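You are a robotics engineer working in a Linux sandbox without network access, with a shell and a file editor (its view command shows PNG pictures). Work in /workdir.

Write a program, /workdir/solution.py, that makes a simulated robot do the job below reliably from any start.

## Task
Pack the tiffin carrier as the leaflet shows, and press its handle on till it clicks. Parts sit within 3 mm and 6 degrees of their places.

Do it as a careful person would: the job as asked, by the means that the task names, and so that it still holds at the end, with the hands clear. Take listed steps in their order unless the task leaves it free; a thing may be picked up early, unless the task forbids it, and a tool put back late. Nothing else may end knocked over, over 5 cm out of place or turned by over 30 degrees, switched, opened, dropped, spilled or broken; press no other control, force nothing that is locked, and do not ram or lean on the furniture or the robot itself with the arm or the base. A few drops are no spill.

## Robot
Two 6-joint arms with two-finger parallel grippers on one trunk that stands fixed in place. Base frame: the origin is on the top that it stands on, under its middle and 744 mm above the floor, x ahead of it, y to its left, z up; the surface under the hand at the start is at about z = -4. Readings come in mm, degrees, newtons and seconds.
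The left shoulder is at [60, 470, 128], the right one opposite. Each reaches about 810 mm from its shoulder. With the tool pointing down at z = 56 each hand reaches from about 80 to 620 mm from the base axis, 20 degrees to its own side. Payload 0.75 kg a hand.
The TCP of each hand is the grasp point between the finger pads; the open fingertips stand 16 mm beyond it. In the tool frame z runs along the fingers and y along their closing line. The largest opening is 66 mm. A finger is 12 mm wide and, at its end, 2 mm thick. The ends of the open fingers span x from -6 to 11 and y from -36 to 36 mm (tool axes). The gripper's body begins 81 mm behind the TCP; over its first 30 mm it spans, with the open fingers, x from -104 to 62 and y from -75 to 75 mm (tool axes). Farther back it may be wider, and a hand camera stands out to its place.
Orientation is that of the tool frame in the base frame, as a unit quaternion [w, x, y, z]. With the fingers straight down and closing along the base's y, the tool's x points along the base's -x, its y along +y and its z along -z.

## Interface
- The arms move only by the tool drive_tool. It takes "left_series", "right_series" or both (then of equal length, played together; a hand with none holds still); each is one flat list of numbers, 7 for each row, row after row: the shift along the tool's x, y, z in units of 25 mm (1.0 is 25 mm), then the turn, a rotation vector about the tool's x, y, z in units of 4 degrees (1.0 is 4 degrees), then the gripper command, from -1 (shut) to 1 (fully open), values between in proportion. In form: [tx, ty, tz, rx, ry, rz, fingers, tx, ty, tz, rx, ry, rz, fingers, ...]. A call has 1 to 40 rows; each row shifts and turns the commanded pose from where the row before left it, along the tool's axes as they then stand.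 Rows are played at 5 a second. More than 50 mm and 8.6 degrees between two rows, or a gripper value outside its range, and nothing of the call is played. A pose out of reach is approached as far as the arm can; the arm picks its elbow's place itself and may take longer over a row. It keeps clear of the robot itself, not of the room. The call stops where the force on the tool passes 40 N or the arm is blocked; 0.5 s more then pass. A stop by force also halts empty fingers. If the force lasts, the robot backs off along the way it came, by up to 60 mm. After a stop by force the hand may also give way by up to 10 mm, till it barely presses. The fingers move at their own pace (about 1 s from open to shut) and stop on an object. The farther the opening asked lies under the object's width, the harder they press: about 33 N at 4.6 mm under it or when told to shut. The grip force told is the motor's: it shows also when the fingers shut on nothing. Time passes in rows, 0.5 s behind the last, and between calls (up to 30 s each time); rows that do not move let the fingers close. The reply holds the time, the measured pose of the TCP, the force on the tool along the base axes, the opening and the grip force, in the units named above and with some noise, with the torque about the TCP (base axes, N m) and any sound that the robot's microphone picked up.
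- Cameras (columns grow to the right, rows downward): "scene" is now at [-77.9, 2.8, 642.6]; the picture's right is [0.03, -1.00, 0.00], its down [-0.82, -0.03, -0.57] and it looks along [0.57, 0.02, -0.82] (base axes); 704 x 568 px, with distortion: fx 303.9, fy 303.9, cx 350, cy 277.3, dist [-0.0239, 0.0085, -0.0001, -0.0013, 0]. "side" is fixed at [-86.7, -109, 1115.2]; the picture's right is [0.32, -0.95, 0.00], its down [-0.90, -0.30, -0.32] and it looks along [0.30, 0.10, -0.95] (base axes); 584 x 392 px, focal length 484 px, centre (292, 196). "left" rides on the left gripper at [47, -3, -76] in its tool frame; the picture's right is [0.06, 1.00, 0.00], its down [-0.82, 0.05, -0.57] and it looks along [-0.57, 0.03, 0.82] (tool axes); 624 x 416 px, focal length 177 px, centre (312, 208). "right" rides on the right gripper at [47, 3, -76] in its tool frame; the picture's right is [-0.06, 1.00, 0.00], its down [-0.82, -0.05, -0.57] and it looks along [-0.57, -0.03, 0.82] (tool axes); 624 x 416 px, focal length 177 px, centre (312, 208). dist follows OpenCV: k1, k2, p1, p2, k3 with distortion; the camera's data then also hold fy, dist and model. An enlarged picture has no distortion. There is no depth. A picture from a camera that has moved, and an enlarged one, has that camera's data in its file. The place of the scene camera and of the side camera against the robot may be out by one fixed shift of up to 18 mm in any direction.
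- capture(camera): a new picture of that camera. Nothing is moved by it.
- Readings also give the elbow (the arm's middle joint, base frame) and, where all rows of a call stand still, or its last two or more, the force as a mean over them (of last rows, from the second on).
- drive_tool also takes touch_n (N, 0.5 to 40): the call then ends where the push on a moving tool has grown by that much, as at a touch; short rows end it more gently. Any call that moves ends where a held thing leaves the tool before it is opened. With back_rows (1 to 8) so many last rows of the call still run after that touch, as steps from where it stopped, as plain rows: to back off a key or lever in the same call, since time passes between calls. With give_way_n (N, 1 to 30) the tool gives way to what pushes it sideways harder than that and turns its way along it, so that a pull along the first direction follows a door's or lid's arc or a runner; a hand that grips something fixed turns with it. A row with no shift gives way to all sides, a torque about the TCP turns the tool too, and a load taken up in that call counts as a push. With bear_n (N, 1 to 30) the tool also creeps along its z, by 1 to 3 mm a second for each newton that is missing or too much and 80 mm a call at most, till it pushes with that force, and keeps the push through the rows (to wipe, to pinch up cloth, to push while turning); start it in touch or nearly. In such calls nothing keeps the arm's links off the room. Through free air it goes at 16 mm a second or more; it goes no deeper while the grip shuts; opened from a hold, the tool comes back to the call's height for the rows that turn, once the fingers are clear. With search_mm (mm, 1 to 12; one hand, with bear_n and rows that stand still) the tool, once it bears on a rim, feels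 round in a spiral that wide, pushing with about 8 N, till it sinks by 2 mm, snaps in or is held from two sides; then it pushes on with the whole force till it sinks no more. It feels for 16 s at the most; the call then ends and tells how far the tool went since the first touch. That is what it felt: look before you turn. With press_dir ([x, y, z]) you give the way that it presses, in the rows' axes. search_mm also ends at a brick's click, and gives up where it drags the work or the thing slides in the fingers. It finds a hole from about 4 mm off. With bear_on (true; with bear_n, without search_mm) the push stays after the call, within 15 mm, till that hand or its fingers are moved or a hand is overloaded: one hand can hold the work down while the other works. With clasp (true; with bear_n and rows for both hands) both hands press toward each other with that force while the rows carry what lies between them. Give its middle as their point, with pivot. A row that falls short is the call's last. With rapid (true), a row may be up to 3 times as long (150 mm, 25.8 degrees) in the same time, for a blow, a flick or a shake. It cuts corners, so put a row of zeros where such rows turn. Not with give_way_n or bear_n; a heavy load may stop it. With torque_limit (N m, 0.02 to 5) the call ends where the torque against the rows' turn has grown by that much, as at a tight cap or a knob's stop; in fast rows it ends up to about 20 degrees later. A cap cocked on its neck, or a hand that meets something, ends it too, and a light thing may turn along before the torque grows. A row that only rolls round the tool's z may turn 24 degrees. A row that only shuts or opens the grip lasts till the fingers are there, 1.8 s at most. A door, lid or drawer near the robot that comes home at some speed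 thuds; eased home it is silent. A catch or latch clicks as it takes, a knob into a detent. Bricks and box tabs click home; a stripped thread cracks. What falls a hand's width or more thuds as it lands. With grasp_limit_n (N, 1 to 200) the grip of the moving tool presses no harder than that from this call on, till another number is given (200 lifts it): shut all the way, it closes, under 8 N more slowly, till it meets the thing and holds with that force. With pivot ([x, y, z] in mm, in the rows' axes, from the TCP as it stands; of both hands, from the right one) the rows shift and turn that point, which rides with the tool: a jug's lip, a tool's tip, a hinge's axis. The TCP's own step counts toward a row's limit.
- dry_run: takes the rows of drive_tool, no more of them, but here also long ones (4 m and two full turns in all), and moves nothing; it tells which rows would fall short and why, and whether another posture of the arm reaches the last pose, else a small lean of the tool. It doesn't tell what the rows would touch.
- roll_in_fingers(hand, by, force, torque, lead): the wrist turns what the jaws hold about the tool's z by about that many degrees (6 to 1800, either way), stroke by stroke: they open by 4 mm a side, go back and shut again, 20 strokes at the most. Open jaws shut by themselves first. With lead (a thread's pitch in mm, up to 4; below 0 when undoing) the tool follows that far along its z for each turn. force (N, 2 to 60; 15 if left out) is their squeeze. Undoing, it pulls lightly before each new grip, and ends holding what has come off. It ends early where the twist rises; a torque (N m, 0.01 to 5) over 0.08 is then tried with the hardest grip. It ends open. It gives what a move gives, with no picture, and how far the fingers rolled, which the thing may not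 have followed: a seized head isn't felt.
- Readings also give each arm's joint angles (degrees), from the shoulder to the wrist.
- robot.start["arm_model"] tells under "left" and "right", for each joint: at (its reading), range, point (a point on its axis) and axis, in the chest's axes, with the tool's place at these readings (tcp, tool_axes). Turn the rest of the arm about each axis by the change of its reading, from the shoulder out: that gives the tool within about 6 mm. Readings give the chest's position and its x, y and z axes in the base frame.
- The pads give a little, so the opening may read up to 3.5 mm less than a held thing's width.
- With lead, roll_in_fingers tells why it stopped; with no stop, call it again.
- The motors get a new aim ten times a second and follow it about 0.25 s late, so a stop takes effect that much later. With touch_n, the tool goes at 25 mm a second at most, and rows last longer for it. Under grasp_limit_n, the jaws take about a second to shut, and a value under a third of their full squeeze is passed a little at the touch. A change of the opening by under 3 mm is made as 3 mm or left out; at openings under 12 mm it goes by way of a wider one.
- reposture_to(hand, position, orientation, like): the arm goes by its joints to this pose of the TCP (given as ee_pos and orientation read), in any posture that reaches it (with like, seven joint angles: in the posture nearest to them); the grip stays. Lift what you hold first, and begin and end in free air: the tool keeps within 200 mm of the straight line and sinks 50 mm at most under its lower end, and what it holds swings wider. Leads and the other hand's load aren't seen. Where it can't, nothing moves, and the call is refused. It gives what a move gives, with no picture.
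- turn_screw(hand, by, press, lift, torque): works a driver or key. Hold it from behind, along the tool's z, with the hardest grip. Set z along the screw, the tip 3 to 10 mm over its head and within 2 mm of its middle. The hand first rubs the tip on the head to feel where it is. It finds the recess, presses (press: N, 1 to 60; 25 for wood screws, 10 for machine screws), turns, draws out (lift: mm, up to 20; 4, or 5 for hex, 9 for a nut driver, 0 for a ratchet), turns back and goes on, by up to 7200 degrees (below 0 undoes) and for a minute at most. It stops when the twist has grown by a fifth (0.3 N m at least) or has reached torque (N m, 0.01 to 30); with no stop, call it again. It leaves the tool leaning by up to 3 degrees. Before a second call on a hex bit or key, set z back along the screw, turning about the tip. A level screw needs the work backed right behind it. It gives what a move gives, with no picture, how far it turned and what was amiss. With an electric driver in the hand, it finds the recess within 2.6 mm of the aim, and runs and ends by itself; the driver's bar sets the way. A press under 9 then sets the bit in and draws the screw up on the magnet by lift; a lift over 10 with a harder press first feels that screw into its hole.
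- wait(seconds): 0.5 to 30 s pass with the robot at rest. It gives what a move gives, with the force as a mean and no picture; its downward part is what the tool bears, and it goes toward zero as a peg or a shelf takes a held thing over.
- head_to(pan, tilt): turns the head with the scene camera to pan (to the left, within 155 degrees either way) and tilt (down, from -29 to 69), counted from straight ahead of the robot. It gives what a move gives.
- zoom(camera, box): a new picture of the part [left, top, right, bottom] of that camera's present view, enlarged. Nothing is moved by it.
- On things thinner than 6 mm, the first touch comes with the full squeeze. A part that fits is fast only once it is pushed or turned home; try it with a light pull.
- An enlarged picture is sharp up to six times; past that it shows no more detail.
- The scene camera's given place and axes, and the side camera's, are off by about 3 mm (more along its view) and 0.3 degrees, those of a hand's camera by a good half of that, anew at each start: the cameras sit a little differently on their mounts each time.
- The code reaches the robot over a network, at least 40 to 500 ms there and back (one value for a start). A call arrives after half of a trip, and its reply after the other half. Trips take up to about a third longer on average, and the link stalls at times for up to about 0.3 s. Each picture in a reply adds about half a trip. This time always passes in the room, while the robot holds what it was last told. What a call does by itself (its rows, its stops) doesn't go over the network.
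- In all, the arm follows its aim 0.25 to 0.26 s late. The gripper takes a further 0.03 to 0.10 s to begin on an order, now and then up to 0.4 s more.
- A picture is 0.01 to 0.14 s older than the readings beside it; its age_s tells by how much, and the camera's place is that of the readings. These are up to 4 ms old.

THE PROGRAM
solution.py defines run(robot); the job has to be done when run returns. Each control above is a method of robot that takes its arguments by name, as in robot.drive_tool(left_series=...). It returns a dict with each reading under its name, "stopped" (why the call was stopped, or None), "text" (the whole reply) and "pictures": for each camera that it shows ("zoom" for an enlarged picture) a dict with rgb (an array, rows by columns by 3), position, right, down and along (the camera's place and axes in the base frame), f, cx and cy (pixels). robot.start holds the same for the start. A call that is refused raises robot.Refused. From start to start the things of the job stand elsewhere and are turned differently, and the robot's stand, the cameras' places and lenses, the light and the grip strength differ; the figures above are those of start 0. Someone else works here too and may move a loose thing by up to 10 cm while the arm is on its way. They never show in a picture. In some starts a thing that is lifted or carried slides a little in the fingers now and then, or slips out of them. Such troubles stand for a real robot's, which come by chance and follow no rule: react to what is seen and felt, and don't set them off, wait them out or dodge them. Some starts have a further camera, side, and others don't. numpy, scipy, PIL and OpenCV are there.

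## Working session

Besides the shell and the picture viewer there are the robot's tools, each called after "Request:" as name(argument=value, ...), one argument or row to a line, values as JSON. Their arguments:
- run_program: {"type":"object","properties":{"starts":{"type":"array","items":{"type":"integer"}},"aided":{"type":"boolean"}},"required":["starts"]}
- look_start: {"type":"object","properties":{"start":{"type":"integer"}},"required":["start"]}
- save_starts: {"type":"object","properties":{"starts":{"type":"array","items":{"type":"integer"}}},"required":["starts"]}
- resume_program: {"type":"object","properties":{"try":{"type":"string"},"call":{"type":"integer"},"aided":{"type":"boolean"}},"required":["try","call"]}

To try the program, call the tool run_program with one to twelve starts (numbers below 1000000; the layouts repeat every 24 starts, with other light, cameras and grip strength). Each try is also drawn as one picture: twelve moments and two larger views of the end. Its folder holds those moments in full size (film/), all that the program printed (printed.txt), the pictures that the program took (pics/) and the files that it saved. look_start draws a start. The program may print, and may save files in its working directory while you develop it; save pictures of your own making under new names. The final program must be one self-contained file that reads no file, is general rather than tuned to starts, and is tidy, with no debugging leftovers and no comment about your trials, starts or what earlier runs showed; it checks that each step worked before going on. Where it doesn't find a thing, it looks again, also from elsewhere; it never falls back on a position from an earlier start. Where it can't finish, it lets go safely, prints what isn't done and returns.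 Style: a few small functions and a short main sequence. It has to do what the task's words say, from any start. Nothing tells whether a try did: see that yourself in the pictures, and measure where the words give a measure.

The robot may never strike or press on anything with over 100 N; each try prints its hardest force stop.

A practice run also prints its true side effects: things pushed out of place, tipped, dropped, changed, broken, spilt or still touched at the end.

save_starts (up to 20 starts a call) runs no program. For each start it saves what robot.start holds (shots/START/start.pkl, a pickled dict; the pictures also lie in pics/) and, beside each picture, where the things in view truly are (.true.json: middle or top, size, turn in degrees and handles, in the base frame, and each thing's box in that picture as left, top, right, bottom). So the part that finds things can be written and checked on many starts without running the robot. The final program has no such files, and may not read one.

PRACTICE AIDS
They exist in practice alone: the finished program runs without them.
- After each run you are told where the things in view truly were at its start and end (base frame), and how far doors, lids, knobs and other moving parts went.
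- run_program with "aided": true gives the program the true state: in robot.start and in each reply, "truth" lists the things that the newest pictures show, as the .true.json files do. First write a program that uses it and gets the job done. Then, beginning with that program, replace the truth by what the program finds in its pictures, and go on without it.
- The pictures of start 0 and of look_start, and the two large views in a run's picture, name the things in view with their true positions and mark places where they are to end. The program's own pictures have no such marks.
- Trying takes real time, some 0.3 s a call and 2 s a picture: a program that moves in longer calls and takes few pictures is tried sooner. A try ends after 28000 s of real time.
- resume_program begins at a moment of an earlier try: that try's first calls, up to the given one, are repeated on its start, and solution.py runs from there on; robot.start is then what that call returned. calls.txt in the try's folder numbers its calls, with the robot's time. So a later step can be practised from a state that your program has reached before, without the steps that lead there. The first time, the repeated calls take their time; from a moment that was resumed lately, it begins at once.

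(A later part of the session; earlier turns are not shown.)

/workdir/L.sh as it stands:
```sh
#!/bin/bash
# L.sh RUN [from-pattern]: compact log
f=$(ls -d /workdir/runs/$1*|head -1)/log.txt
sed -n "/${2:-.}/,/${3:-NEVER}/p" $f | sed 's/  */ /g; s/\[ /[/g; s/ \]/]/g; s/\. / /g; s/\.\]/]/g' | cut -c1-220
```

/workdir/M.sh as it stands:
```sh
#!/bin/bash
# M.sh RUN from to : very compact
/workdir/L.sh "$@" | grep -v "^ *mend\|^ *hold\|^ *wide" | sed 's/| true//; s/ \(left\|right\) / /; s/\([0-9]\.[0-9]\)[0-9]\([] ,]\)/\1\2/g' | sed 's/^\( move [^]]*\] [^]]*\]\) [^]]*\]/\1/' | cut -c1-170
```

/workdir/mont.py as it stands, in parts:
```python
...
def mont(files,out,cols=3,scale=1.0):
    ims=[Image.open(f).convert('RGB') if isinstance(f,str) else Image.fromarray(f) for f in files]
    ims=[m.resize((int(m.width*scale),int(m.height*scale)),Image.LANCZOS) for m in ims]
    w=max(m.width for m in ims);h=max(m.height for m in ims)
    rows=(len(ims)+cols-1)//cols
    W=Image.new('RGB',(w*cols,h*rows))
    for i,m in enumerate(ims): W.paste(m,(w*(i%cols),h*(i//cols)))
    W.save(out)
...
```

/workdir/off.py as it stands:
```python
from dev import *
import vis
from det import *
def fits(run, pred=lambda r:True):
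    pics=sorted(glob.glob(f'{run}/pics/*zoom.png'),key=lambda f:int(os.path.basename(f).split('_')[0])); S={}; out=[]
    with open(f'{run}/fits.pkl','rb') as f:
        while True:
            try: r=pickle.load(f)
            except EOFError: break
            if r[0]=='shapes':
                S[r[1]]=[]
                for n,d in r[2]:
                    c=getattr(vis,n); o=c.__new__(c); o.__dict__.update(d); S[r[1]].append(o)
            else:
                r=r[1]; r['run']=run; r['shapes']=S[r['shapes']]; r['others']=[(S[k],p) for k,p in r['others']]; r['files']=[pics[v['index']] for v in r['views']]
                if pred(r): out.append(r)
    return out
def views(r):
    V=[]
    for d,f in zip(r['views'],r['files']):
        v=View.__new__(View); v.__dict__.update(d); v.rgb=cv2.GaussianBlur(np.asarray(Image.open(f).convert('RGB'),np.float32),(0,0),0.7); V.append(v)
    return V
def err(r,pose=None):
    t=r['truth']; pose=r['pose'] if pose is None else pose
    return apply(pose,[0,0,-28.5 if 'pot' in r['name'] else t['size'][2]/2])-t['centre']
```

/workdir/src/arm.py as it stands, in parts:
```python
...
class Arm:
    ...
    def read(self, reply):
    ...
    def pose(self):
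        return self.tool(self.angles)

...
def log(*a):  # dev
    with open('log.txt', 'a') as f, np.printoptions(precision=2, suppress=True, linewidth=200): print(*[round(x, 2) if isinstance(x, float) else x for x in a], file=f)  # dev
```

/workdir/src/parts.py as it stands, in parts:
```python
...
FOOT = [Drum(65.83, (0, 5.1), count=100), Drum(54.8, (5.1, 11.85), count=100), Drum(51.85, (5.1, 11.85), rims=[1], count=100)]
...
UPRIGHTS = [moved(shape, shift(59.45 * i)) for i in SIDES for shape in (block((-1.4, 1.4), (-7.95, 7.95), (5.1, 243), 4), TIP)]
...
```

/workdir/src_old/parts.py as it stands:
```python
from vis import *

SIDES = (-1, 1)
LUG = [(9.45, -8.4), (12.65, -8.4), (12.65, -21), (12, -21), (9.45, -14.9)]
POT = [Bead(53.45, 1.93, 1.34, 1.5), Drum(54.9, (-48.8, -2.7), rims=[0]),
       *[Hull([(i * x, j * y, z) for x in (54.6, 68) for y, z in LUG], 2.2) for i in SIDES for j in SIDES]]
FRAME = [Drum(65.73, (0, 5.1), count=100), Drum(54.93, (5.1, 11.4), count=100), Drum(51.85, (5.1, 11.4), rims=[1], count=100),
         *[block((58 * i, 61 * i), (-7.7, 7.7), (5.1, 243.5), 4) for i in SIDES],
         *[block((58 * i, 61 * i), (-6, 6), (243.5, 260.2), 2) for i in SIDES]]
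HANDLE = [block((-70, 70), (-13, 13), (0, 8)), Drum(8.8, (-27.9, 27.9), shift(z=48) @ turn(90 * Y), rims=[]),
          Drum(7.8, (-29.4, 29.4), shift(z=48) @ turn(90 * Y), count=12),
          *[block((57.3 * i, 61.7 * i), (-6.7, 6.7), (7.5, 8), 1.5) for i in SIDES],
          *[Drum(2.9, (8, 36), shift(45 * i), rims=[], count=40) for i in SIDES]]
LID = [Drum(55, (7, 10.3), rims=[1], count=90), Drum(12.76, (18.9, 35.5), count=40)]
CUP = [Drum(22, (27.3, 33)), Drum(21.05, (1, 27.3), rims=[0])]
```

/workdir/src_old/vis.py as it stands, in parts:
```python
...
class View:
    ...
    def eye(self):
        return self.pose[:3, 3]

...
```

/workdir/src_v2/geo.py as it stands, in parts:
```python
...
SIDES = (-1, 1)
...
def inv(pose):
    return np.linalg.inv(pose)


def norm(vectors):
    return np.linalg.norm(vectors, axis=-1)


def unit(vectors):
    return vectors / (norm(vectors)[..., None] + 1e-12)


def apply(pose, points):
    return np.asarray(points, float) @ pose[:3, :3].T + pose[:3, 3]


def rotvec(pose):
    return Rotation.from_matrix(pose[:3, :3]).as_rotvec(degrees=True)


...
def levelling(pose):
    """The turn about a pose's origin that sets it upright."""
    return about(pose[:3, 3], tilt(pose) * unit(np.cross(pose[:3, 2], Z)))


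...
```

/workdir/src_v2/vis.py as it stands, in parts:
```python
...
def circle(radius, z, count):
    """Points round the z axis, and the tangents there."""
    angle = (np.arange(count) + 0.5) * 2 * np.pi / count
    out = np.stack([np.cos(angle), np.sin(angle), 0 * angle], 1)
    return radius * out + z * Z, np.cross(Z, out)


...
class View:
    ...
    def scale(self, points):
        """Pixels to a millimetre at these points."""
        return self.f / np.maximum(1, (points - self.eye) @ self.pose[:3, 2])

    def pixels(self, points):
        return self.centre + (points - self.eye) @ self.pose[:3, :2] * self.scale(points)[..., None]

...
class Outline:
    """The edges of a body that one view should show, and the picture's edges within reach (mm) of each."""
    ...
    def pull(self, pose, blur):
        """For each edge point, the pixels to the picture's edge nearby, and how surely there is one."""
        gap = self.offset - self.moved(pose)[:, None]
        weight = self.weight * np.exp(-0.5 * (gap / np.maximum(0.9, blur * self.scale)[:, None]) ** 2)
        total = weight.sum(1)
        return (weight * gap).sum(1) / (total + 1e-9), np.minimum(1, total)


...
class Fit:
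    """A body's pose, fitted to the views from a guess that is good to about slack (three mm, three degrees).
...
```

```bash
cd /workdir && cat > ih.py <<'EOF'
import re,sys,glob,numpy as np
rows=[]
for f in sorted(sum((glob.glob(f'runs/{a}*/log.txt') for a in sys.argv[1:]),[])):
    cur=None
    for l in open(f):
        m=re.match(r'===== (\w+) pot (\w+) \S+ lean (\S+) \[(.*)\] up (\w+)',l)
        if m: cur=m
        elif l.startswith('====='): cur=None
        elif 'inhand' in l and cur:
            a,b,c=[np.array(x.split(),float) for x in re.findall(r'\[(.*?)\]',l)]; g=np.array(cur[4].split(),float); s=1 if cur[2]=='left' else -1
            ang=lambda p:np.degrees(np.arctan2(abs(p[1]),abs(p[0])))
            rows.append((float(cur[3]),cur[5],f.split('/')[1],cur[1],cur[2],'yaw %5.1f tilt %4.1f dTCPang %5.1f r %.1f z %.1f'%(c[2]*s,np.hypot(*c[:2]),ang(a)-ang(g),np.hypot(*a[:2]),a[2]))); cur=None
for r in sorted(rows): print(*r)
EOF
python3 ih.py 015 016; cat t4.py
```

```text
36.0 False 016_start28 yellow right yaw  -9.5 tilt  2.9 dTCPang  -2.5 r 53.3 z 1.1
36.0 False 016_start47 yellow right yaw  -7.2 tilt  0.8 dTCPang  -1.9 r 56.0 z -5.0
36.0 True 015_start8 pink left yaw  -4.2 tilt  3.6 dTCPang  -1.8 r 52.6 z -3.8
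36.0 True 016_start27 blue right yaw  -4.3 tilt  2.6 dTCPang  -0.2 r 50.4 z -1.2
36.0 True 016_start28 blue right yaw   0.3 tilt  0.5 dTCPang   2.2 r 60.3 z -1.3
36.0 True 016_start29 blue right yaw  -2.7 tilt  3.2 dTCPang   1.0 r 52.0 z 1.0
36.0 True 016_start37 blue right yaw  -0.1 tilt  0.6 dTCPang   0.6 r 52.9 z 0.3
36.0 True 016_start46 pink left yaw  -3.1 tilt  4.5 dTCPang  -1.5 r 57.8 z -6.2
36.0 True 016_start47 blue right yaw   1.1 tilt  0.4 dTCPang   0.4 r 57.0 z -0.6
42.0 False 015_start2 yellow right yaw  -5.2 tilt  0.7 dTCPang  -7.5 r 51.1 z -3.7
42.0 True 015_start2 blue right yaw  -0.7 tilt  3.1 dTCPang  -6.2 r 52.9 z -3.8
42.0 True 016_start29 yellow right yaw  -2.6 tilt  1.6 dTCPang  -1.3 r 51.0 z -1.4
48.0 False 016_start47 pink left yaw  -6.6 tilt  1.3 dTCPang  -2.2 r 54.0 z -4.6
48.0 False 016_start47 pink left yaw  -8.3 tilt  4.7 dTCPang  -0.6 r 53.2 z -1.2
48.0 True 015_start3 yellow right yaw  -2.0 tilt  6.4 dTCPang  -2.1 r 49.8 z -4.0
48.0 True 015_start8 green left yaw  -2.1 tilt  3.1 dTCPang  -3.7 r 54.5 z -1.8
48.0 True 016_start37 yellow right yaw  -2.2 tilt  4.4 dTCPang   2.5 r 51.1 z -0.6
48.0 True 016_start46 green left yaw  -2.6 tilt  2.8 dTCPang  -0.5 r 56.7 z -2.3
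48.0 True 016_start47 green left yaw   9.4 tilt  1.6 dTCPang  -1.9 r 51.3 z -4.4
48.0 True 016_start47 green left yaw  -3.0 tilt 11.2 dTCPang  -7.1 r 50.1 z 1.6
54.0 False 016_start37 pink left yaw  -6.6 tilt  4.9 dTCPang  -1.6 r 53.2 z -3.2
54.0 False 016_start37 pink left yaw  -6.8 tilt  2.8 dTCPang  -2.3 r 54.6 z -2.1
54.0 False 016_start37 pink left yaw  -6.9 tilt  1.6 dTCPang  -2.5 r 54.8 z -2.7
54.0 False 016_start37 pink left yaw  -7.2 tilt  3.0 dTCPang  -2.3 r 53.8 z -3.2
54.0 False 016_start37 pink left yaw  -7.3 tilt  3.6 dTCPang  -2.3 r 55.4 z -1.9
54.0 True 015_start2 green left yaw  -2.4 tilt  5.4 dTCPang  -2.9 r 49.8 z -2.3
54.0 True 015_start2 pink left yaw  -3.3 tilt  5.9 dTCPang   0.4 r 50.0 z -1.1
54.0 True 015_start8 blue right yaw  -1.0 tilt  7.9 dTCPang  -1.2 r 58.6 z -2.5
54.0 True 015_start8 yellow right yaw  -2.2 tilt  7.1 dTCPang  -4.0 r 54.7 z -2.0
54.0 True 016_start27 green left yaw   2.1 tilt  1.5 dTCPang   0.6 r 55.8 z 1.1
54.0 True 016_start27 pink left yaw   0.4 tilt  1.0 dTCPang   0.5 r 56.0 z -0.8
54.0 True 016_start27 yellow right yaw  -2.7 tilt  4.4 dTCPang  -2.0 r 52.1 z -1.0
54.0 True 016_start28 green left yaw  -1.0 tilt  0.8 dTCPang  -0.4 r 51.7 z -1.4
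54.0 True 016_start28 pink left yaw  -2.6 tilt  2.9 dTCPang   1.9 r 55.5 z 0.1
54.0 True 016_start29 green left yaw  -2.8 tilt  1.9 dTCPang   0.6 r 53.8 z -1.4
54.0 True 016_start29 pink left yaw  -3.7 tilt  5.5 dTCPang  -0.3 r 54.0 z -0.4
54.0 True 016_start37 green left yaw   1.2 tilt  0.9 dTCPang   0.3 r 52.4 z -2.8
54.0 True 016_start37 green left yaw  -6.4 tilt  7.3 dTCPang  -0.7 r 54.0 z 0.4
54.0 True 016_start46 blue right yaw   7.0 tilt  2.5 dTCPang   1.9 r 52.5 z -3.4
54.0 True 016_start46 yellow right yaw  -1.9 tilt  6.2 dTCPang   0.3 r 54.4 z -1.5
from off import *
from parts import *
NEW={'frame':FOOT+UPRIGHTS,'lid':LID,'handle':HANDLE,'sauce cup':CUP}
ims=[]
for r in fits('runs/'+sys.argv[1],lambda r:str(r['n']) in sys.argv[2:]):
    sh=NEW.get(r['name'],POT+LUGS)+[s for s in r['shapes'] if s.mute]; V=views(r)
    f=Fit(sh,r['pose'],V,r['slack'],r['others'],3); f=Fit(sh,f.pose,V,r['slack'],r['others'],2)
    print(r['n'],r['name'],f.support,err(r,f.pose) if r['truth'] else '',rotvec(f.pose@turn(-bearing(f.pose[:2,0])*Z)))
    for k in range(len(f.outlines)):
        im=overlay(f,k,2,bright=.7); ims.append(im[::-1,::-1] if f.outlines[k].view.pose[2,1]>0 else im)
tile(ims,'pics/m.png',3,520)
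```

```bash
cd /workdir && export OMP_NUM_THREADS=1 && cat > t9.py <<'EOF'
from off import *
# tips close-up: RUN:n ...
ims=[]
for a in sys.argv[1:]:
    run,n=a.split(':'); r=fits('runs/'+run,lambda r:r['n']==int(n))[0]; v=views(r)[0]
    o=Outline(v,r['shapes'],r['pose'],r['others'],0.75); sure=o.pull(r['pose'],0.25)[1]
    for i in sorted(SIDES,key=lambda i:norm(apply(r['pose'],[59.45*i,0,250])-v.eye)):
        P=apply(r['pose'],[59.45*i,0,250]); c=v.pixels(P); k=300/(30*v.scale(P))
        M=np.array([[k,0,150-k*c[0]],[0,k,150-k*c[1]]]); im=cv2.warpAffine(np.array(Image.open(r['files'][0]).convert('RGB')),M,(300,300),flags=cv2.INTER_CUBIC)
        raw=im.copy()
        for p,s in zip(o.origin,sure): q=(M@np.r_[p,1])*16; cv2.circle(im,(int(q[0]),int(q[1])),24,(0,255,0) if s>.4 else (255,0,0),-1,cv2.LINE_AA,4)
        ims+=[x[::-1,::-1] if v.pose[2,1]>0 else x for x in (raw,im)]
mont(ims,'pics/m.png',4)
EOF
python3 t9.py 016_start27:137 016_start27:145 016_start27:23
```

```text
(no output)
```

View /workdir/pics/m.png

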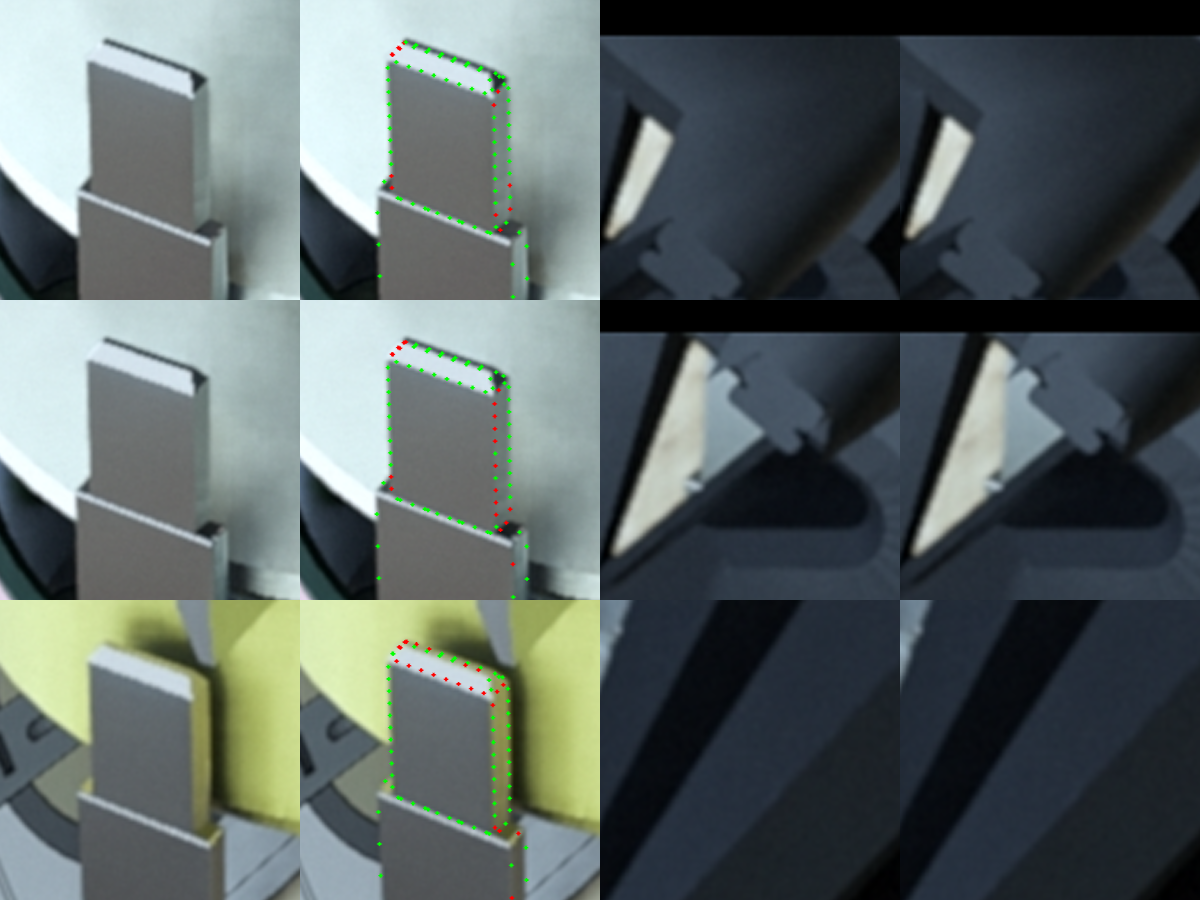

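View /workdir/runs/016_start27/ov_145.jpg

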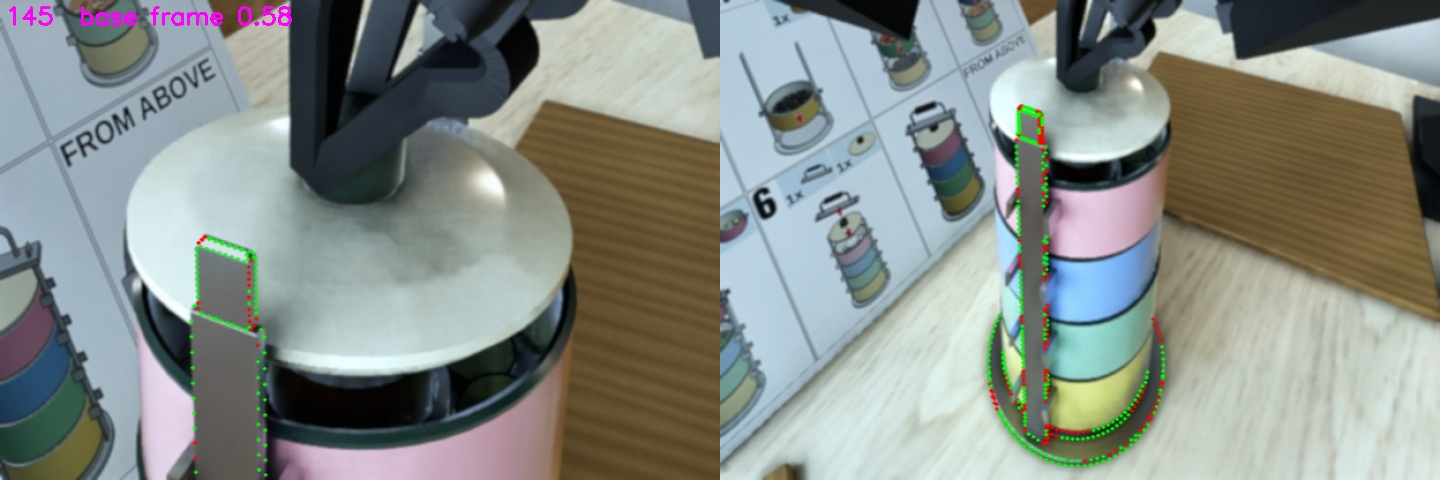

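```bash
cd /workdir && export OMP_NUM_THREADS=1 && cat > bias3.py <<'EOF'
from off import *
from collections import defaultdict
for run in sorted(sum((glob.glob(f'runs/{a}*') for a in sys.argv[1:]),[])):
    S=defaultdict(list); e0=None
    for r in fits(run,lambda r:r['truth'] is not None):
        if r['tag']=='sight' and r['name']=='frame': e0=None
        if r['tag']=='base' and r['name']=='frame':
            if e0 is None: e0=err(r,r['guess'])
            if last['name']!='sauce cup': S[last['name']].append(np.r_[err(last)-e0,err(last)-err(r)])
        if r['tag']=='track': last=r
    print(run[5:],' | '.join('%s %s'%(k[:4],' '.join('%4.1f'%x for x in np.mean(v,0)[:3])) for k,v in S.items()))
    print(' '*11,' | '.join('%s %s'%(' '*len(k[:4]),' '.join('%4.1f'%x for x in np.mean(v,0)[3:])) for k,v in S.items()))
EOF
python3 bias3.py 016; ./M.sh 016_start47 "===== blue" "CHECKP" | grep -v "^ misfit\|base frame" | head -50
```

```text
016_start27 yell -0.4  0.8 -0.4 | gree  0.8  2.2 -3.4 | blue -1.8  2.9  1.7 | pink -0.4  1.4 -0.6 | lid  0.7  1.3 -0.5 | hand  4.1 -1.3 -0.3
                 -0.6  0.8 -0.2 |       0.3  0.9 -1.5 |      -1.4  2.4  0.8 |      -0.5  1.2 -0.7 |     -0.8  2.5  2.3 |       4.0 -1.4 -0.1
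016_start28 yell  0.1  0.2  0.1 | gree  0.2 -0.2  0.1 | blue  1.0 -1.7 -2.0 | pink  0.4 -0.9  0.1 | lid  1.7 -2.9 -1.5 | hand  1.3 -2.0  0.9
                 -0.1  0.3  0.2 |       0.1 -0.2  0.1 |       0.7 -0.8 -0.8 |       0.5 -0.8 -0.1 |      1.4 -1.8 -0.1 |       1.5 -1.8  0.5
016_start29 yell -0.0 -0.4  0.3 | gree  1.2  0.7 -1.7 | blue  1.0 -0.2 -0.6 | pink  1.3  0.3 -1.5 | lid  1.1  0.4  0.4 | hand  2.0 -0.1  1.1
                 -0.1 -0.2  0.4 |       1.1  0.4 -0.2 |       0.7  0.3  0.3 |       1.1 -0.1  0.2 |      0.8  0.6  0.8 |       2.0 -0.1  0.8
016_start37 yell  0.1 -0.2 -0.0 | gree -0.3  0.5  0.5 | blue  1.0 -2.2 -2.7 | pink  0.0 -0.5  0.4
                 -0.1  0.3  0.2 |      -0.2  0.6  0.3 |       0.7 -1.7 -2.0 |       0.1 -0.3  0.2
016_start46 yell -0.3  0.3 -0.3 | gree  0.1 -0.1  0.4 | blue  0.4 -0.8 -0.6 | pink  0.3 -0.6  0.4 | lid  2.0 -3.5 -3.0 | hand  1.0 -2.6  1.4
                 -0.3  0.3 -0.3 |       0.1 -0.7  0.8 |       0.2 -0.0  0.4 |      -0.3 -1.2  1.2 |      1.2 -1.4 -0.1 |       0.3 -3.2  2.5
016_start47 yell -0.1  0.6  1.0 | gree  0.7  0.6  0.6 | blue  0.6 -0.1  0.2 | pink  0.8 -0.6  0.7 | lid  1.6 -0.5  0.0 | hand  1.6 -1.3  1.3
                  0.1  0.7  1.0 |       0.1 -0.7  1.4 |       0.0  0.9  1.9 |       0.7 -0.8  0.4 |      1.0  0.2  1.3 |       1.5 -1.3  1.6
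===== blue pot 0.3 lean 36.0 [-39.7 -35.8 -1] up True
travel [306.1 107.0 370.4] risk 0.1 [5.9 -16.0 93.0 -1.9 103.0 5.3] [-50.9 -6.8 77.2 -9.4 73.5 14.8]
#87 sight frame sup 0.6 [(591, 0.7)] [-1.2 0.2 -1.3] [-0.1 -0.2 -0.3]  [368 -49 123] -91.0 0 err [9.2 -3.7 -6.5] -0.7
travel [343.4 -279.2 107.9] risk 0.0 [1.0 -18.2 94.6 0.7 103.1 1.2] [24.3 -15.9 138.2 38.9 32.8 -63.4]
#88 sight blue pot sup 0.2 [(239, 0.26)] [48.5 3.8 14.8] [-6.4 -5.9 4.5]  [347 -303 31] -73.0 0 err [20.9 12.7 -20.4] 0.3
TROUBLE the blue pot is not where it was
travel [330 470 300] risk 0.1 [-51.8 -6.4 77.3 -8.1 73.5 14.1] [3.1 -15.7 91.7 0.0 104 3.2]
travel [330 -470 300] risk 0.1 [24.3 -15.8 138.3 38.1 33.0 -62.8] [1.2 -18.3 94.5 -0.1 103.4 1.3]
#89 inspect frame sup 0.6 [(685, 0.67)] 1  [368 -49 123] -91.0 0 err [9.2 -4 -7.1] -0.4
#90 inspect blue pot sup 0.0 [(370, 0.07)] 0.024313131  [347 -303 31] -73.0 0 err [65.4 32.9 -8.3] 74.4
#91 inspect blue pot sup 0.6 [(364, 0.69)] 0.87728673  [347 -303 31] -73.0 0 err [9.1 -4.6 -7.6] 0.1
===== blue pot 0.4 lean 36.0 [-39.7 -35.8 -1] up True
travel [306.1 107.2 370.4] risk 0.1 [3.6 -14.9 91.2 -0.5 104.4 3.8] [-50.7 -6.4 76.3 -9.6 74.3 15.3]
#92 sight frame sup 0.6 [(592, 0.7)] [-0.0 -0.5 0.1] [-0.0 0.0 0.0]  [368 -49 123] -91.0 0 err [9.2 -3.8 -7] -0.4
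travel [289.2 -315.4 107.7] risk 0.1 [0.7 -17.7 94.7 0.5 103.1 0.9] [20.8 -29.9 149 37.4 37.0 -63.5]
#93 sight blue pot sup 0.6 [(303, 0.64)] [-0.8 2.9 -2.3] [0.1 -0.3 -0.0]  [347 -303 31] -73.0 0 err [9.5 -7.8 -5.5] 0.1
 move [0.1 -0.7 1.2] [0.0 -0.3 0.1] [-2.8, -2.8, 3.5]
#94 sight blue pot sup 0.6 [(283, 0.62)] [0.2 0.3 0.1] [-0.1 -0.0 -0.0]  [347 -303 31] -73.0 0 err [8.8 -5.2 -7.7] -0.1
 move [0.7 -0.0 1.6] [-0.3 -0.2 0.1] [-5.9, -5.0, 2.7]
 TEXT stopped in row 9 (right hand): the held thing the tool; the commanded pose is now the measured one
TROUBLE the arm was stopped: stopped in row 9 (right hand): the held thing left the tool; the commanded pose is now the measured one
 move [0.4 0.3 -3.4] [-0.1 0.7 -0.2] [3.4, 2.9, -7.1]
travel [330 470 300] risk 0.1 [-51.5 -6.4 76.5 -8.4 73.9 14.6] [3.3 -15.7 91.7 0.0 103.9 3.3]
travel [330 -470 300] risk 0.1 [20.0 -35.0 137.7 27.5 52.6 -51.1] [0.4 -18.0 93.6 -0.0 104.2 0.5]
#95 inspect frame sup 0.6 [(686, 0.68)] 1  [368 -49 123] -91.0 0 err [9.2 -3.9 -7.1] -0.3
#96 inspect blue pot sup 0.6 [(365, 0.67)] 0.81825763  [340 -306 31] -72.0 0 err [8.4 -4.6 -7.3] -0.0
===== blue pot 0.4 lean 36.0 [-39.7 -35.8 -1] up True
travel [305.9 107.3 370.4] risk 0.1 [4.8 -16.2 92.0 -0.6 104.2 4.8] [-50.6 -6.5 76.6 -9.7 74.1 15.3]
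#97 sight frame sup 0.7 [(591, 0.7)] [-0.4 0.0 -0.2] [-0.0 0.0 0.0]  [368 -49 123] -91.0 0 err [9.6 -4.1 -6.7] -0.3
travel [281.7 -319.4 107.9] risk 0.1 [-0.2 -18.7 93.5 0.6 104.1 -0.2] [18.7 -32.4 149.6 37.0 40.2 -65.0]
#98 sight blue pot sup 0.6 [(297, 0.61)] [-0.2 -0.6 0.1] [-0 -0.0 0.0]  [340 -306 31] -72.0 0 err [8.8 -3.9 -7.4] 0.0
 move [-0.4 -0.4 1.9] [-0.3 -0.2 0.2] [-1.7, -1.9, 4.7]
#99 sight blue pot sup 0.6 [(283, 0.6)] [-0.1 0.8 0.0] [0.0 0.0 -0.0]  [340 -306 31] -72.0 0 err [8.5 -5.4 -7.4] -0.1
 move [-1.1 -0.4 0.1] [0.2 0.2 -0.3] [-2.9, -3.0, 3.3]
 move [1.1 0.4 1.0] [-0.0 -0.6 0.3] [-5.6, -3.8, 2.0]
 move [-0.2 0.6 0.5] [0.0 0.0 0.0] [-5.0, -0.1, -1.4]
 move [-1.0 -1.3 -5.8] [-0.3 1.0 -0.3] [2.2, 3.0, -9.4]
#100 sight frame sup 0.6 [(592, 0.69)] [0.0 -0.0 0.2] [-0.0 0.0 -0.0]  [368 -49 123] -91.0 0 err [9.1 -4 -7.2] -0.4
travel [331.7 -27.5 336.2] risk 0.0 [26.8 -27.1 141.0 30.5 39.8 -51.8] [65.3 11.7 59.8 -14.2 75.4 24.2]
#101 track blue pot sup 0.7 [(268, 0.73)]  [355 -67 314] -93.0 1 err [10.4 -3.6 -6.1] 0.4
 inhand [-42.0 -38.4 -0.5] [1.7 -2.3 0.4] [-0.3 0.0 -1.0]
 move [-0.4 1.0 -1.1] [-0.0 0.1 -0.1] [-0.8, 1.6, 1.4]
 move [-0.1 0.8 -2.3] [-0.1 0.1 0.2] [3.1, 7.2, 0.6]
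 move [0.2 0.9 -2.8] [-0.1 -0.0 0.1] [3.1, 6.3, -2.7]
#103 track blue pot sup 0.7 [(256, 0.73)]  [369 -49 285] -91.0 0 err [9.6 -3.7 -7] -0.3
 inhand [-41.8 -37.9 -0.5] [-0.5 0.2 -0.1] [-0.0 0.2 -0.0]
 move [0.8 0.9 -2.2] [-0.1 0.1 -0.1] [3.5, 8.7, -0.5]
 move [0.8 0.2 -2.5] [-0.4 0.2 -0.0] [5.0, 12.0, 1.3]
 move [0.0 -0.6 1.0] [0.1 -0.2 -0.0] [6.6, 15.1, 6.3]
#105 track blue pot sup 0.7 [(263, 0.73)]  [369 -51 288] -92.0 1 err [10.4 -3.9 -6.6] 0.6
```

```bash
cd /workdir && export OMP_NUM_THREADS=1 && cat > t10.py <<'EOF'
from off import *
def cases(pats):
    out=[]
    for run in sorted(sum((glob.glob(f'runs/{a}*') for a in pats),[])):
        s=None
        for r in fits(run,lambda r:r['truth'] is not None):
            if r['tag']=='inspect' and r['name']=='frame': world=r['pose']
            if r['tag']=='sight' and r['name']=='frame': s=r; s['tracks']=[]; s['world']=world
            if r['tag']=='track' and r['name']!='sauce cup' and r['support']>0.45 and s:
                if not s['tracks']: out.append(s)
                s['tracks'].append(r)
    for s in out: s['V']=views(s)
    return out
def score(C,method,verbose=False):
    E=[]
    for s in C:
        pose=method(s); W=s['world']; M=W@inv(pose)@s['pose']@inv(W); eye=s['V'][0].eye
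        e=np.mean([err(r,M@r['pose']) for r in s['tracks'][:5]],0)-err(s,W)
        ray=unit(apply(W,[0,0,230])-eye); side=unit(np.cross(ray,Z)); E.append([e@ray,e@side*np.sign(eye[1]-W[1,3]),e@np.cross(side,ray)])
    E=np.array(E); N=np.array([s['tracks'][0]['name'][:4] for s in C])
    for k in dict.fromkeys(N): print(' ',k,E[N==k].mean(0).round(1),E[N==k].std(0).round(1),E[N==k,0].round(1))
    return E
def mk(plain,reach=7,twice=False):
    def m(s):
        c=[x for x in s['shapes'] if x.mute]; sh=(plain if c else FOOT+UPRIGHTS)+c
        f=Fit(sh,s['pose'],s['V'],s['slack'],s['others'],reach); s['fit']=f
        return f.pose
    return m
if __name__=='__main__':
    C=cases(['016'])
    print('as run'); score(C,lambda s:s['pose'])
    print('no ring'); score(C,mk(FOOT[:1]+UPRIGHTS))
    print('no ring 3'); score(C,mk(FOOT[:1]+UPRIGHTS,3))
    print('no foot'); score(C,mk(UPRIGHTS,3))
EOF
python3 t10.py
```

```text
as run
  yell [-0.4 -0.2 -0.1] [0.4 0.2 0.6] [-0.8 -0.1  0.  -0.1 -0.3 -0.9]
  gree [ 0.8 -0.5  0.6] [1.6 0.7 0.8] [ 4.1 -0.4  1.9 -0.1 -0.7 -0.7  0.6  1.7]
  blue [ 0.7 -0.5 -0.1] [2.5 0.3 0.4] [-4.2  2.8  0.8  3.8  0.9 -0.1]
  pink [-0.3 -0.6  0.2] [0.9 0.7 0.4] [ 1.4 -0.6  1.4 -0.1 -0.6 -0.4 -0.4 -1.3 -0.6 -1.7 -0.3]
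  lid [ 1.7 -1.3  0.1] [2.4 0.6 0.9] [-2.5  0.9  3.6  3.5 -0.2  5.   1.5]
  hand [-0.8 -2.6  0.5] [0.9 0.9 0.5] [ 0.3 -1.3  0.1 -2.1 -1.1]
no ring
  yell [-0.4 -0.2 -0.1] [0.4 0.2 0.6] [-0.9 -0.2  0.  -0.1 -0.3 -0.9]
  gree [ 0.9 -0.5  0.6] [1.6 0.7 0.8] [ 4.3 -0.3  2.  -0.2 -0.8 -0.5  0.7  1.8]
  blue [ 0.9 -0.6 -0.1] [2.7 0.3 0.4] [-4.3  3.5  0.9  3.8  1.2  0.1]
  pink [-0.2 -0.6  0.2] [1.  0.7 0.4] [ 1.6 -0.4  1.5 -0.1 -0.6 -0.5 -0.4 -1.3 -0.5 -1.7 -0.2]
  lid [ 1.5 -1.3  0.2] [2.  0.6 0.9] [-2.6  1.1  3.9  3.6  0.2  2.2  1.8]
  hand [-0.7 -2.6  0.5] [0.9 0.9 0.5] [ 0.4 -1.2  0.1 -1.9 -1.1]
no ring 3
  yell [-0.4 -0.2 -0.1] [0.4 0.2 0.6] [-0.9 -0.2  0.  -0.1 -0.3 -0.9]
  gree [ 0.9 -0.5  0.6] [1.6 0.7 0.8] [ 4.3 -0.3  2.  -0.2 -0.8 -0.5  0.7  1.8]
  blue [ 1.  -0.6 -0.2] [2.6 0.3 0.4] [-4.   3.7  0.9  3.8  1.2  0.2]
  pink [-0.3 -0.6  0.2] [1.  0.7 0.4] [ 1.6 -0.5  1.6 -0.2 -0.8 -0.5 -0.4 -1.3 -0.5 -1.7 -0.2]
  lid [ 1.9 -1.3  0.1] [2.5 0.6 0.9] [-2.6  1.2  3.9  3.6  0.   5.5  1.8]
  hand [-0.7 -2.6  0.5] [0.9 0.9 0.5] [ 0.4 -1.1  0.2 -1.9 -1.1]
no foot
  yell [-0.4 -0.2 -0.1] [0.4 0.2 0.6] [-0.9 -0.2  0.  -0.1 -0.3 -0.9]
  gree [ 0.3 -0.5  0.5] [1.8 0.8 0.8] [ 3.8 -1.3  1.9 -0.1 -0.9 -2.1  0.7  0.1]
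  blue [ 0.8 -0.5 -0.2] [2.6 0.3 0.4] [-4.4  3.3  0.6  3.3  1.3  0.9]
  pink [-0.9 -0.5  0.1] [1.3 0.7 0.5] [ 0.5 -1.4  2.3 -1.5 -0.7 -1.6 -0.5 -1.1 -1.6 -3.  -1.6]
  lid [ 1.4 -1.3  0.1] [2.9 0.6 0.8] [-4.5  0.7  3.3  3.  -0.3  5.4  2.3]
  hand [-1.7 -2.5  0.5] [1.1 0.9 0.5] [-0.6 -2.3 -0.2 -2.8 -2.4]
```

```bash
cd /workdir && export OMP_NUM_THREADS=1 && python3 - <<'EOF'
from t10 import *
C=cases(['016']); E=score(C,lambda s:s['pose'])
bad=[f"{s['run'][5:]}:{s['n']}" for s,e in zip(C,E) if abs(e[0])>3]
print([(b,round(e,1)) for b,e in zip(bad,E[abs(E[:,0])>3,0])])
os.system('python3 t9.py '+' '.join(bad[:5]))
s=[s for s,e in zip(C,E) if abs(e[0])>3][0]; v=s['V'][0]; print(v.size,v.f,v.scale(apply(s['pose'],[[59,0,250],[-59,0,250],[0,0,0]])),apply(inv(s['pose']),v.eye))
EOF
```

```text
  yell [-0.4 -0.2 -0.1] [0.4 0.2 0.6] [-0.8 -0.1  0.  -0.1 -0.3 -0.9]
  gree [ 0.8 -0.5  0.6] [1.6 0.7 0.8] [ 4.1 -0.4  1.9 -0.1 -0.7 -0.7  0.6  1.7]
  blue [ 0.7 -0.5 -0.1] [2.5 0.3 0.4] [-4.2  2.8  0.8  3.8  0.9 -0.1]
  pink [-0.3 -0.6  0.2] [0.9 0.7 0.4] [ 1.4 -0.6  1.4 -0.1 -0.6 -0.4 -0.4 -1.3 -0.6 -1.7 -0.3]
  lid [ 1.7 -1.3  0.1] [2.4 0.6 0.9] [-2.5  0.9  3.6  3.5 -0.2  5.   1.5]
  hand [-0.8 -2.6  0.5] [0.9 0.9 0.5] [ 0.3 -1.3  0.1 -2.1 -1.1]
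[('016_start27:41', np.float64(4.1)), ('016_start27:65', np.float64(-4.2)), ('016_start27:219', np.float64(3.6)), ('016_start28:136', np.float64(3.5)), ('016_start37:78', np.float64(3.8)), ('016_start46:131', np.float64(5.0))]
[624 416] 389.1 [1.57 1.12 1.03] [ 233.32 -110.67  417.81]
```

View /workdir/pics/m.png

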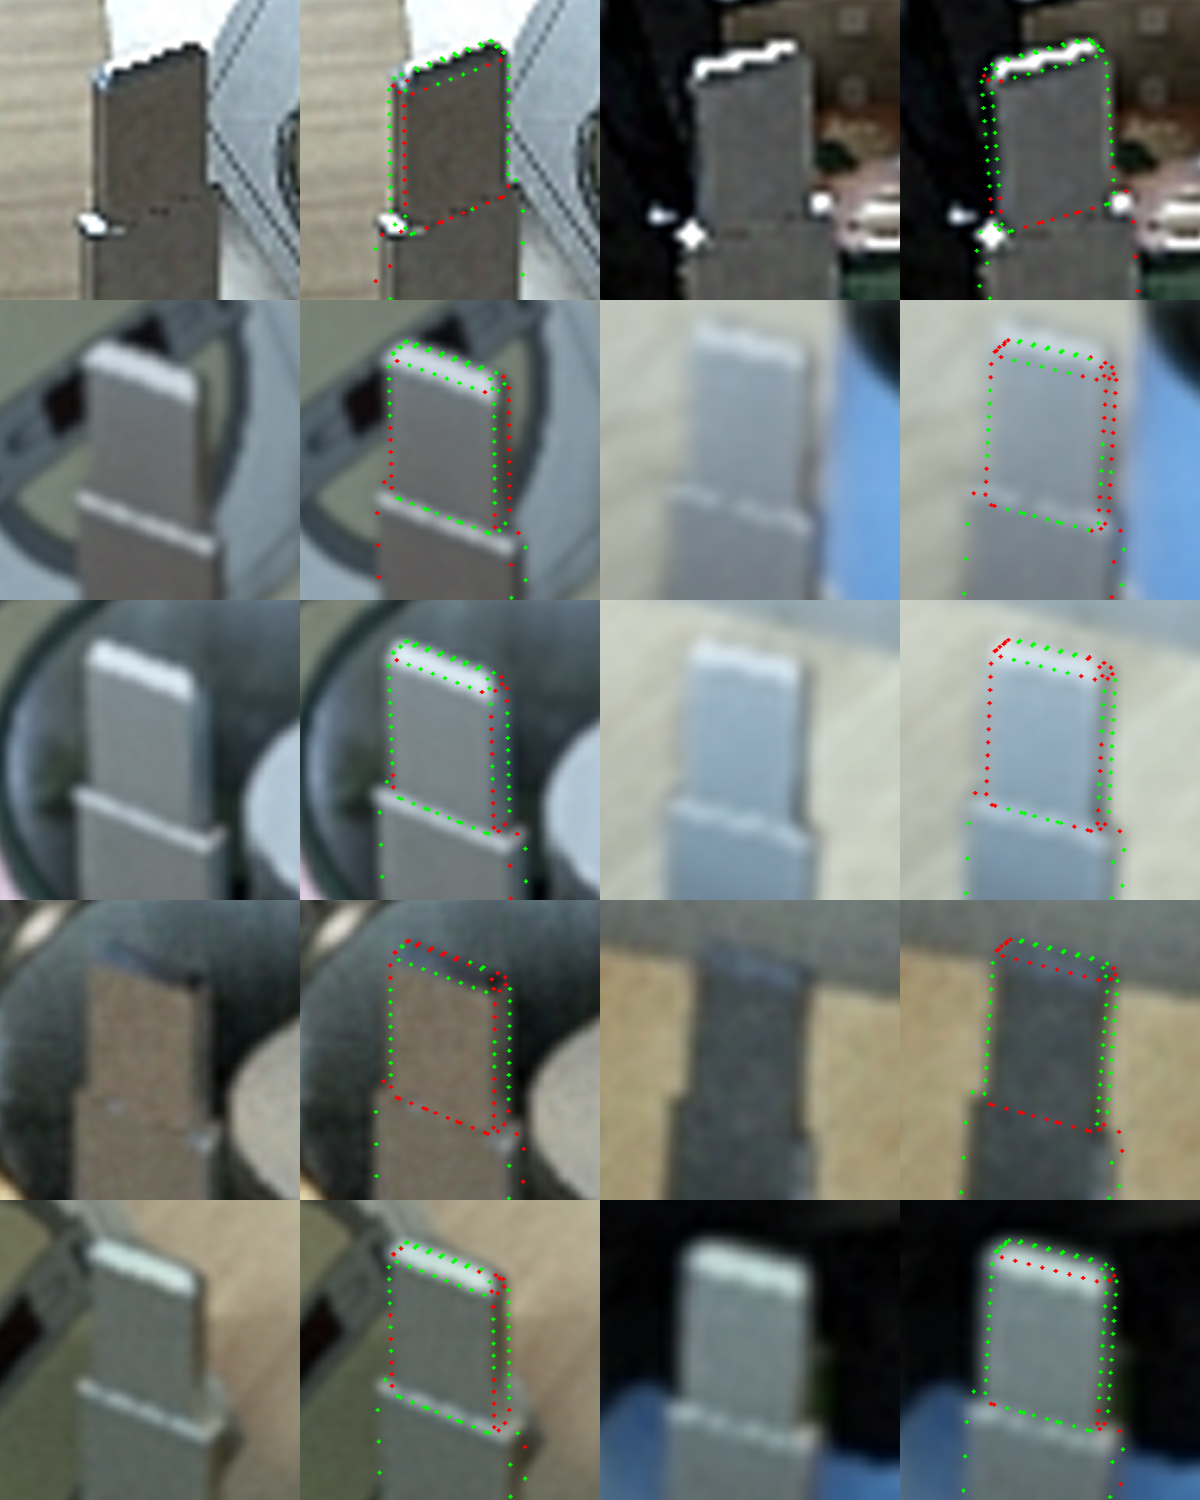

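```bash
cd /workdir && export OMP_NUM_THREADS=1 && python3 - <<'EOF'
s=open('t10.py').read()
s=s.replace("        e=np.mean([err(r,M@r['pose']) for r in s['tracks'][:5]],0)-err(s,W)\n","        Lv=levelling(W); e=np.mean([err(r,Lv@M@r['pose']) for r in s['tracks'][:5]],0)-err(s,Lv@W)\n")
s=s[:s.index("if __name__")]+"if __name__=='__main__':\n    C=cases(sys.argv[1:]); score(C,lambda s:s['pose']); print({s['run'][9:]:rotvec(levelling(s['world'])).round(2).tolist()[:2] for s in C})\n"
open('t10.py','w').write(s)
EOF
python3 t10.py 016; ./M.sh 016_start46 "===== handle" "CHECKP" | cut -c1-150 | head -60
```

```text
  yell [-0.4  0.1 -0.2] [0.4 0.1 0.6] [-0.5 -0.6 -0.1  0.3 -0.5 -1.2]
  gree [ 0.5 -0.2  0.4] [1.5 0.3 0.7] [ 3.7 -0.3  1.7 -0.6 -1.1 -0.7  0.3  1.1]
  blue [ 0.6 -0.  -0.2] [2.4 0.3 0.2] [-3.6  2.2  0.5  4.1  0.7 -0.5]
  pink [-0.6 -0.1 -0.1] [0.9 0.2 0.4] [ 0.3 -0.5  1.4 -0.2 -1.  -0.7 -0.9 -1.8 -0.6 -2.  -0.7]
  lid [ 1.2 -0.3 -0.2] [1.9 0.3 0.5] [-1.3  0.4  1.8  2.6 -0.7  4.9  1.1]
  hand [-0.7 -0.3  0.5] [0.9 0.3 0.4] [ 0.6 -1.1 -0.  -1.7 -1.5]
{'start27': [-0.61, -1.18], 'start28': [-0.55, -0.7], 'start29': [-0.18, -0.41], 'start37': [0.13, -0.08], 'start46': [-0.56, -0.48], 'start47': [-0.11, -0.63]}
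===== handle 0.5 lean 95.0 [-1 9.9 47.1] up True
travel [318.3 -124.8 381.0] risk 0.1 [-2.0 -17.3 94.3 1.3 103.6 -1.9] [55.1 -6.6 74.8 -1.0 75.1 0.3]
#146 sight frame sup 0.6 [(492, 0.61)] [3.5 -6.9 -1.2] [0.1 -0.3 -0.1]  [407 17 130] -100.0 0 err [8.9 5.7 -3.2] -0.5
travel [196.3 250.3 98.1] risk 0.1 [-0.3 -17.3 95.1 -0.6 102.0 0.1] [-68.8 -18.1 135.9 12.2 55.9 25.9]
#147 sight handle sup 0.7 [(221, 0.81)] [-2.3 2.7 1.0] [0.2 -0.6 0.3]  [183 251 16] 79.0 83 err [13.9 -1.2 0.4] 0.6
 move [-0.0 0.2 0.1] [-0.3 0.0 -0.0] [-1.4, -1.6, 5.2]
#148 sight handle sup 0.7 [(198, 0.82)] [-0.6 -0.4 0.5] [-0.0 0.0 0.0]  [183 251 16] 79.0 83 err [11.6 1.2 1] 0.1
 move [-0.5 -0.2 2.0] [-0.1 -0.3 -0.1] [-3.2, 2.3, 15.0]
 move [0.4 2.2 -4.7] [0.9 0.5 0.1] [0.5, 0.0, -8.7]
#149 sight frame sup 0.6 [(491, 0.6)] [0 0.4 0.1] [0.0 0.0 -0.0]  [407 17 130] -100.0 0 err [13.9 -0.9 -3.5] -0.5
travel [398.1 30.8 336.1] risk 0.0 [-65.7 -16.2 132.0 12.0 58.5 29.2] [-71.9 16.4 89.7 104.0 64.5 -20.3]
#150 track handle sup 0.6 [(216, 0.73)]  [401 32 317] 80.0 1 err [14.6 -4 -0.9] -0.1
#151 base frame sup 0.5 [(132, 0.55), (472, 0.57)] [0.1 -0.0 0.0] [0 -0.0 0.0]  [407 17 130] -100.0 0 err [14.1 -0.6 -3.4] -0.5
#152 cross handle sup 0.7 [(140, 0.75)] [-1.1 3.1 0.4] [2.2 3.3 -1.8]  [401 32 317] 80.0 1 err [13.3 -0.7 -0.4] 0.3
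#153 cross frame sup 0.0 [] [0 0 0]  [407 17 130] -100.0 0 err [14.1 -0.6 -3.4] -0.5
 misfit [12.3 9.6 291.3] [0.5 -0.7 0.3]
 inhand [-1.5 18.3 48.6] [6.0 -0.0 -1.8] [0.8 0.1 0.6]
 move [0.5 -0.3 -1.5] [0.5 0.0 0.1] [-3.9, 12.0, -1.9]
 move [0.9 -0.0 -0.8] [0 0.0 0.2] [0.1, 1.1, -3.4]
 move [0.6 0.0 -1.6] [-0.1 -0.2 -0.0] [3.2, -12.1, -1.0]
#154 track handle sup 0.7 [(204, 0.78)]  [408 18 292] 80.0 1 err [15 -3.2 -2.1] -0.6
#155 base frame sup 0.5 [(75, 0.52), (376, 0.57)] [0.2 0.2 -0.8] [-0.0 0.0 0.0]  [407 17 130] -100.0 0 err [14.5 -0.3 -4.2] -0.4
#156 cross handle sup 0.7 [(146, 0.77)] [-0.7 1.9 1.0] [1.5 2.0 -1.4]  [408 18 292] 80.0 1 err [13.9 -0 -1] -0.2
#157 cross frame sup 0.4 [(39, 0.57)] [-0.1 0.9 0.0]  [407 17 130] -100.0 0 err [14.4 0.5 -4.1] -0.6
 misfit [1.8 -1.3 264.6] [-0.2 0.1 -0.1]
 inhand [-3.9 19.2 50.2] [1.2 2.1 -1.7] [-0.0 0.1 -0.0]
 move [-0.5 -0.0 -0.9] [0.2 0.0 -0.0] [-1.6, 5.7, -4.7]
 move [-0.5 0.0 -0.1] [-0.2 0.1 -0.1] [-1.5, 8.2, -2.1]
 move [0.0 -0.3 2.3] [-0.1 -0.0 0.1] [-2.9, 11.5, -2.0]
#158 track handle sup 0.6 [(204, 0.73)]  [407 16 297] 80.0 1 err [15 -3.1 -2.6] -0.3
#159 base frame sup 0.5 [(103, 0.46), (407, 0.56)] [0.0 0.0 -0.3] [-0.1 0.0 0.0]  [407 17 130] -100.0 0 err [14.7 -0 -4.5] -0.4
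#160 cross handle sup 0.7 [(143, 0.75)] [-1.9 2.4 0.9] [1.8 2.5 -1.7]  [407 16 297] 80.0 1 err [13.9 -0.2 -1.4] 0.0
#161 cross frame sup 0.4 [(44, 0.53)] [1.1 0.3 0.2]  [407 17 130] -100.0 0 err [15.3 0.3 -4.2] -0.5
 misfit [-3.1 0.8 270.9] [-0.2 0.1 0.0]
 inhand [-1.9 18.5 49.0] [-1.0 -1.9 1.2] [-0.1 -0.0 -0.0]
 move [-0.6 -0.7 -1.3] [0.2 0.0 0.1] [2.7, -11.3, -0.5]
 move [0 -0.9 -4.6] [0.3 0.2 -0.0] [2.1, -14.2, -1.5]
 move [-0.2 -1.0 -2.4] [0.1 -0.0 -0.2] [-0.2, -0.4, -6.5]
#162 track handle sup 0.7 [(204, 0.77)]  [408 18 291] 80.0 0 err [15.2 -3.3 -2.5] -0.6
#163 base frame sup 0.5 [(72, 0.51), (370, 0.56)] [0.1 0.1 -0.3] [-0 -0.0 0.0]  [407 17 130] -100.0 0 err [14.8 0.1 -4.9] -0.4
#164 cross handle sup 0.7 [(151, 0.76)] [-1.4 2.6 0.8] [2.0 2.7 -1.9]  [408 18 291] 80.0 0 err [14.1 -0.3 -1.4] -0.2
#165 cross frame sup 0.5 [(43, 0.64)] [0.6 0.2 0.2]  [407 17 130] -100.0 0 err [15.2 0.3 -4.7] -0.5
 misfit [1.9 -1.5 263.4] [0.0 -0.2 -0.2]
 inhand [-4.9 20.1 50.6] [2.0 2.7 -1.5] [0.1 0.0 0.0]
 move [1.2 1.3 1.1] [-0.4 0.0 0.1] [0.2, 3.4, -5.7]
 move [0.2 0.9 1.5] [-0.3 0.0 0.2] [-1.3, 5.8, -3.3]
 move [0 0.4 1.7] [0.1 -0.1 0.1] [-0.2, -0.9, 0.2]
#166 track handle sup 0.7 [(205, 0.76)]  [406 17 296] 80.0 0 err [15.4 -3.2 -2.2] -0.1
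#167 base frame sup 0.5 [(96, 0.48), (400, 0.57)] [0.0 0.0 -0.2] [-0.0 0.0 0.0]  [407 17 130] -100.0 0 err [14.9 0.3 -5.1] -0.3
#168 cross handle sup 0.7 [(143, 0.75)] [-2.3 2.7 0.7] [2.1 2.9 -2.0]  [406 17 296] 80.0 0 err [14.3 -0.4 -1.1] 0.2
#169 cross frame sup 0.4 [(42, 0.55)] [1.4 -0.1 0.3]  [407 17 130] -100.0 0 err [15.8 0.3 -4.7] -0.4
 misfit [0.6 0.2 268.8] [-0.1 -0.3 0.1]
 inhand [-5.1 20.1 50.7] [0.0 0.3 -0.1] [0.0 -0.0 0.0]
 push [-0.7 0.9 5] [0.0 -0.3 -0.0] [0.0 0.5 -0.0 -0.1 0.0 -0.4] [3.7, -2.0, 4.9] 16.9
#170 track handle sup 0.6 [(190, 0.73)]  [406 18 274] 80.0 1 err [14.9 -3.4 -1.9] -0.6
#171 base frame sup 0.6 [(55, 0.64), (342, 0.6)] [0.0 0.2 -0.3] [0.0 -0.0 -0.1]  [407 17 130] -100.0 0 err [15 0.4 -5.4] -0.5
#172 cross handle sup 0.6 [(151, 0.72)] [-2.2 2.6 0.6] [2.0 2.7 -2.2]  [406 18 274] 80.0 1 err [13.9 -0.9 -0.9] -0.2
#173 cross frame sup 0.4 [(60, 0.54)] [1.5 -0.2 0.3]  [407 17 130] -100.0 0 err [15.9 0.2 -5.1] -0.4
 misfit [0.9 0.5 247.3] [-0.6 -0.0 -0.0]
 inhand [-5.2 19.9 51.5] [0.1 -0 -0.6] [-0.0 -0.3 -0.1]
```

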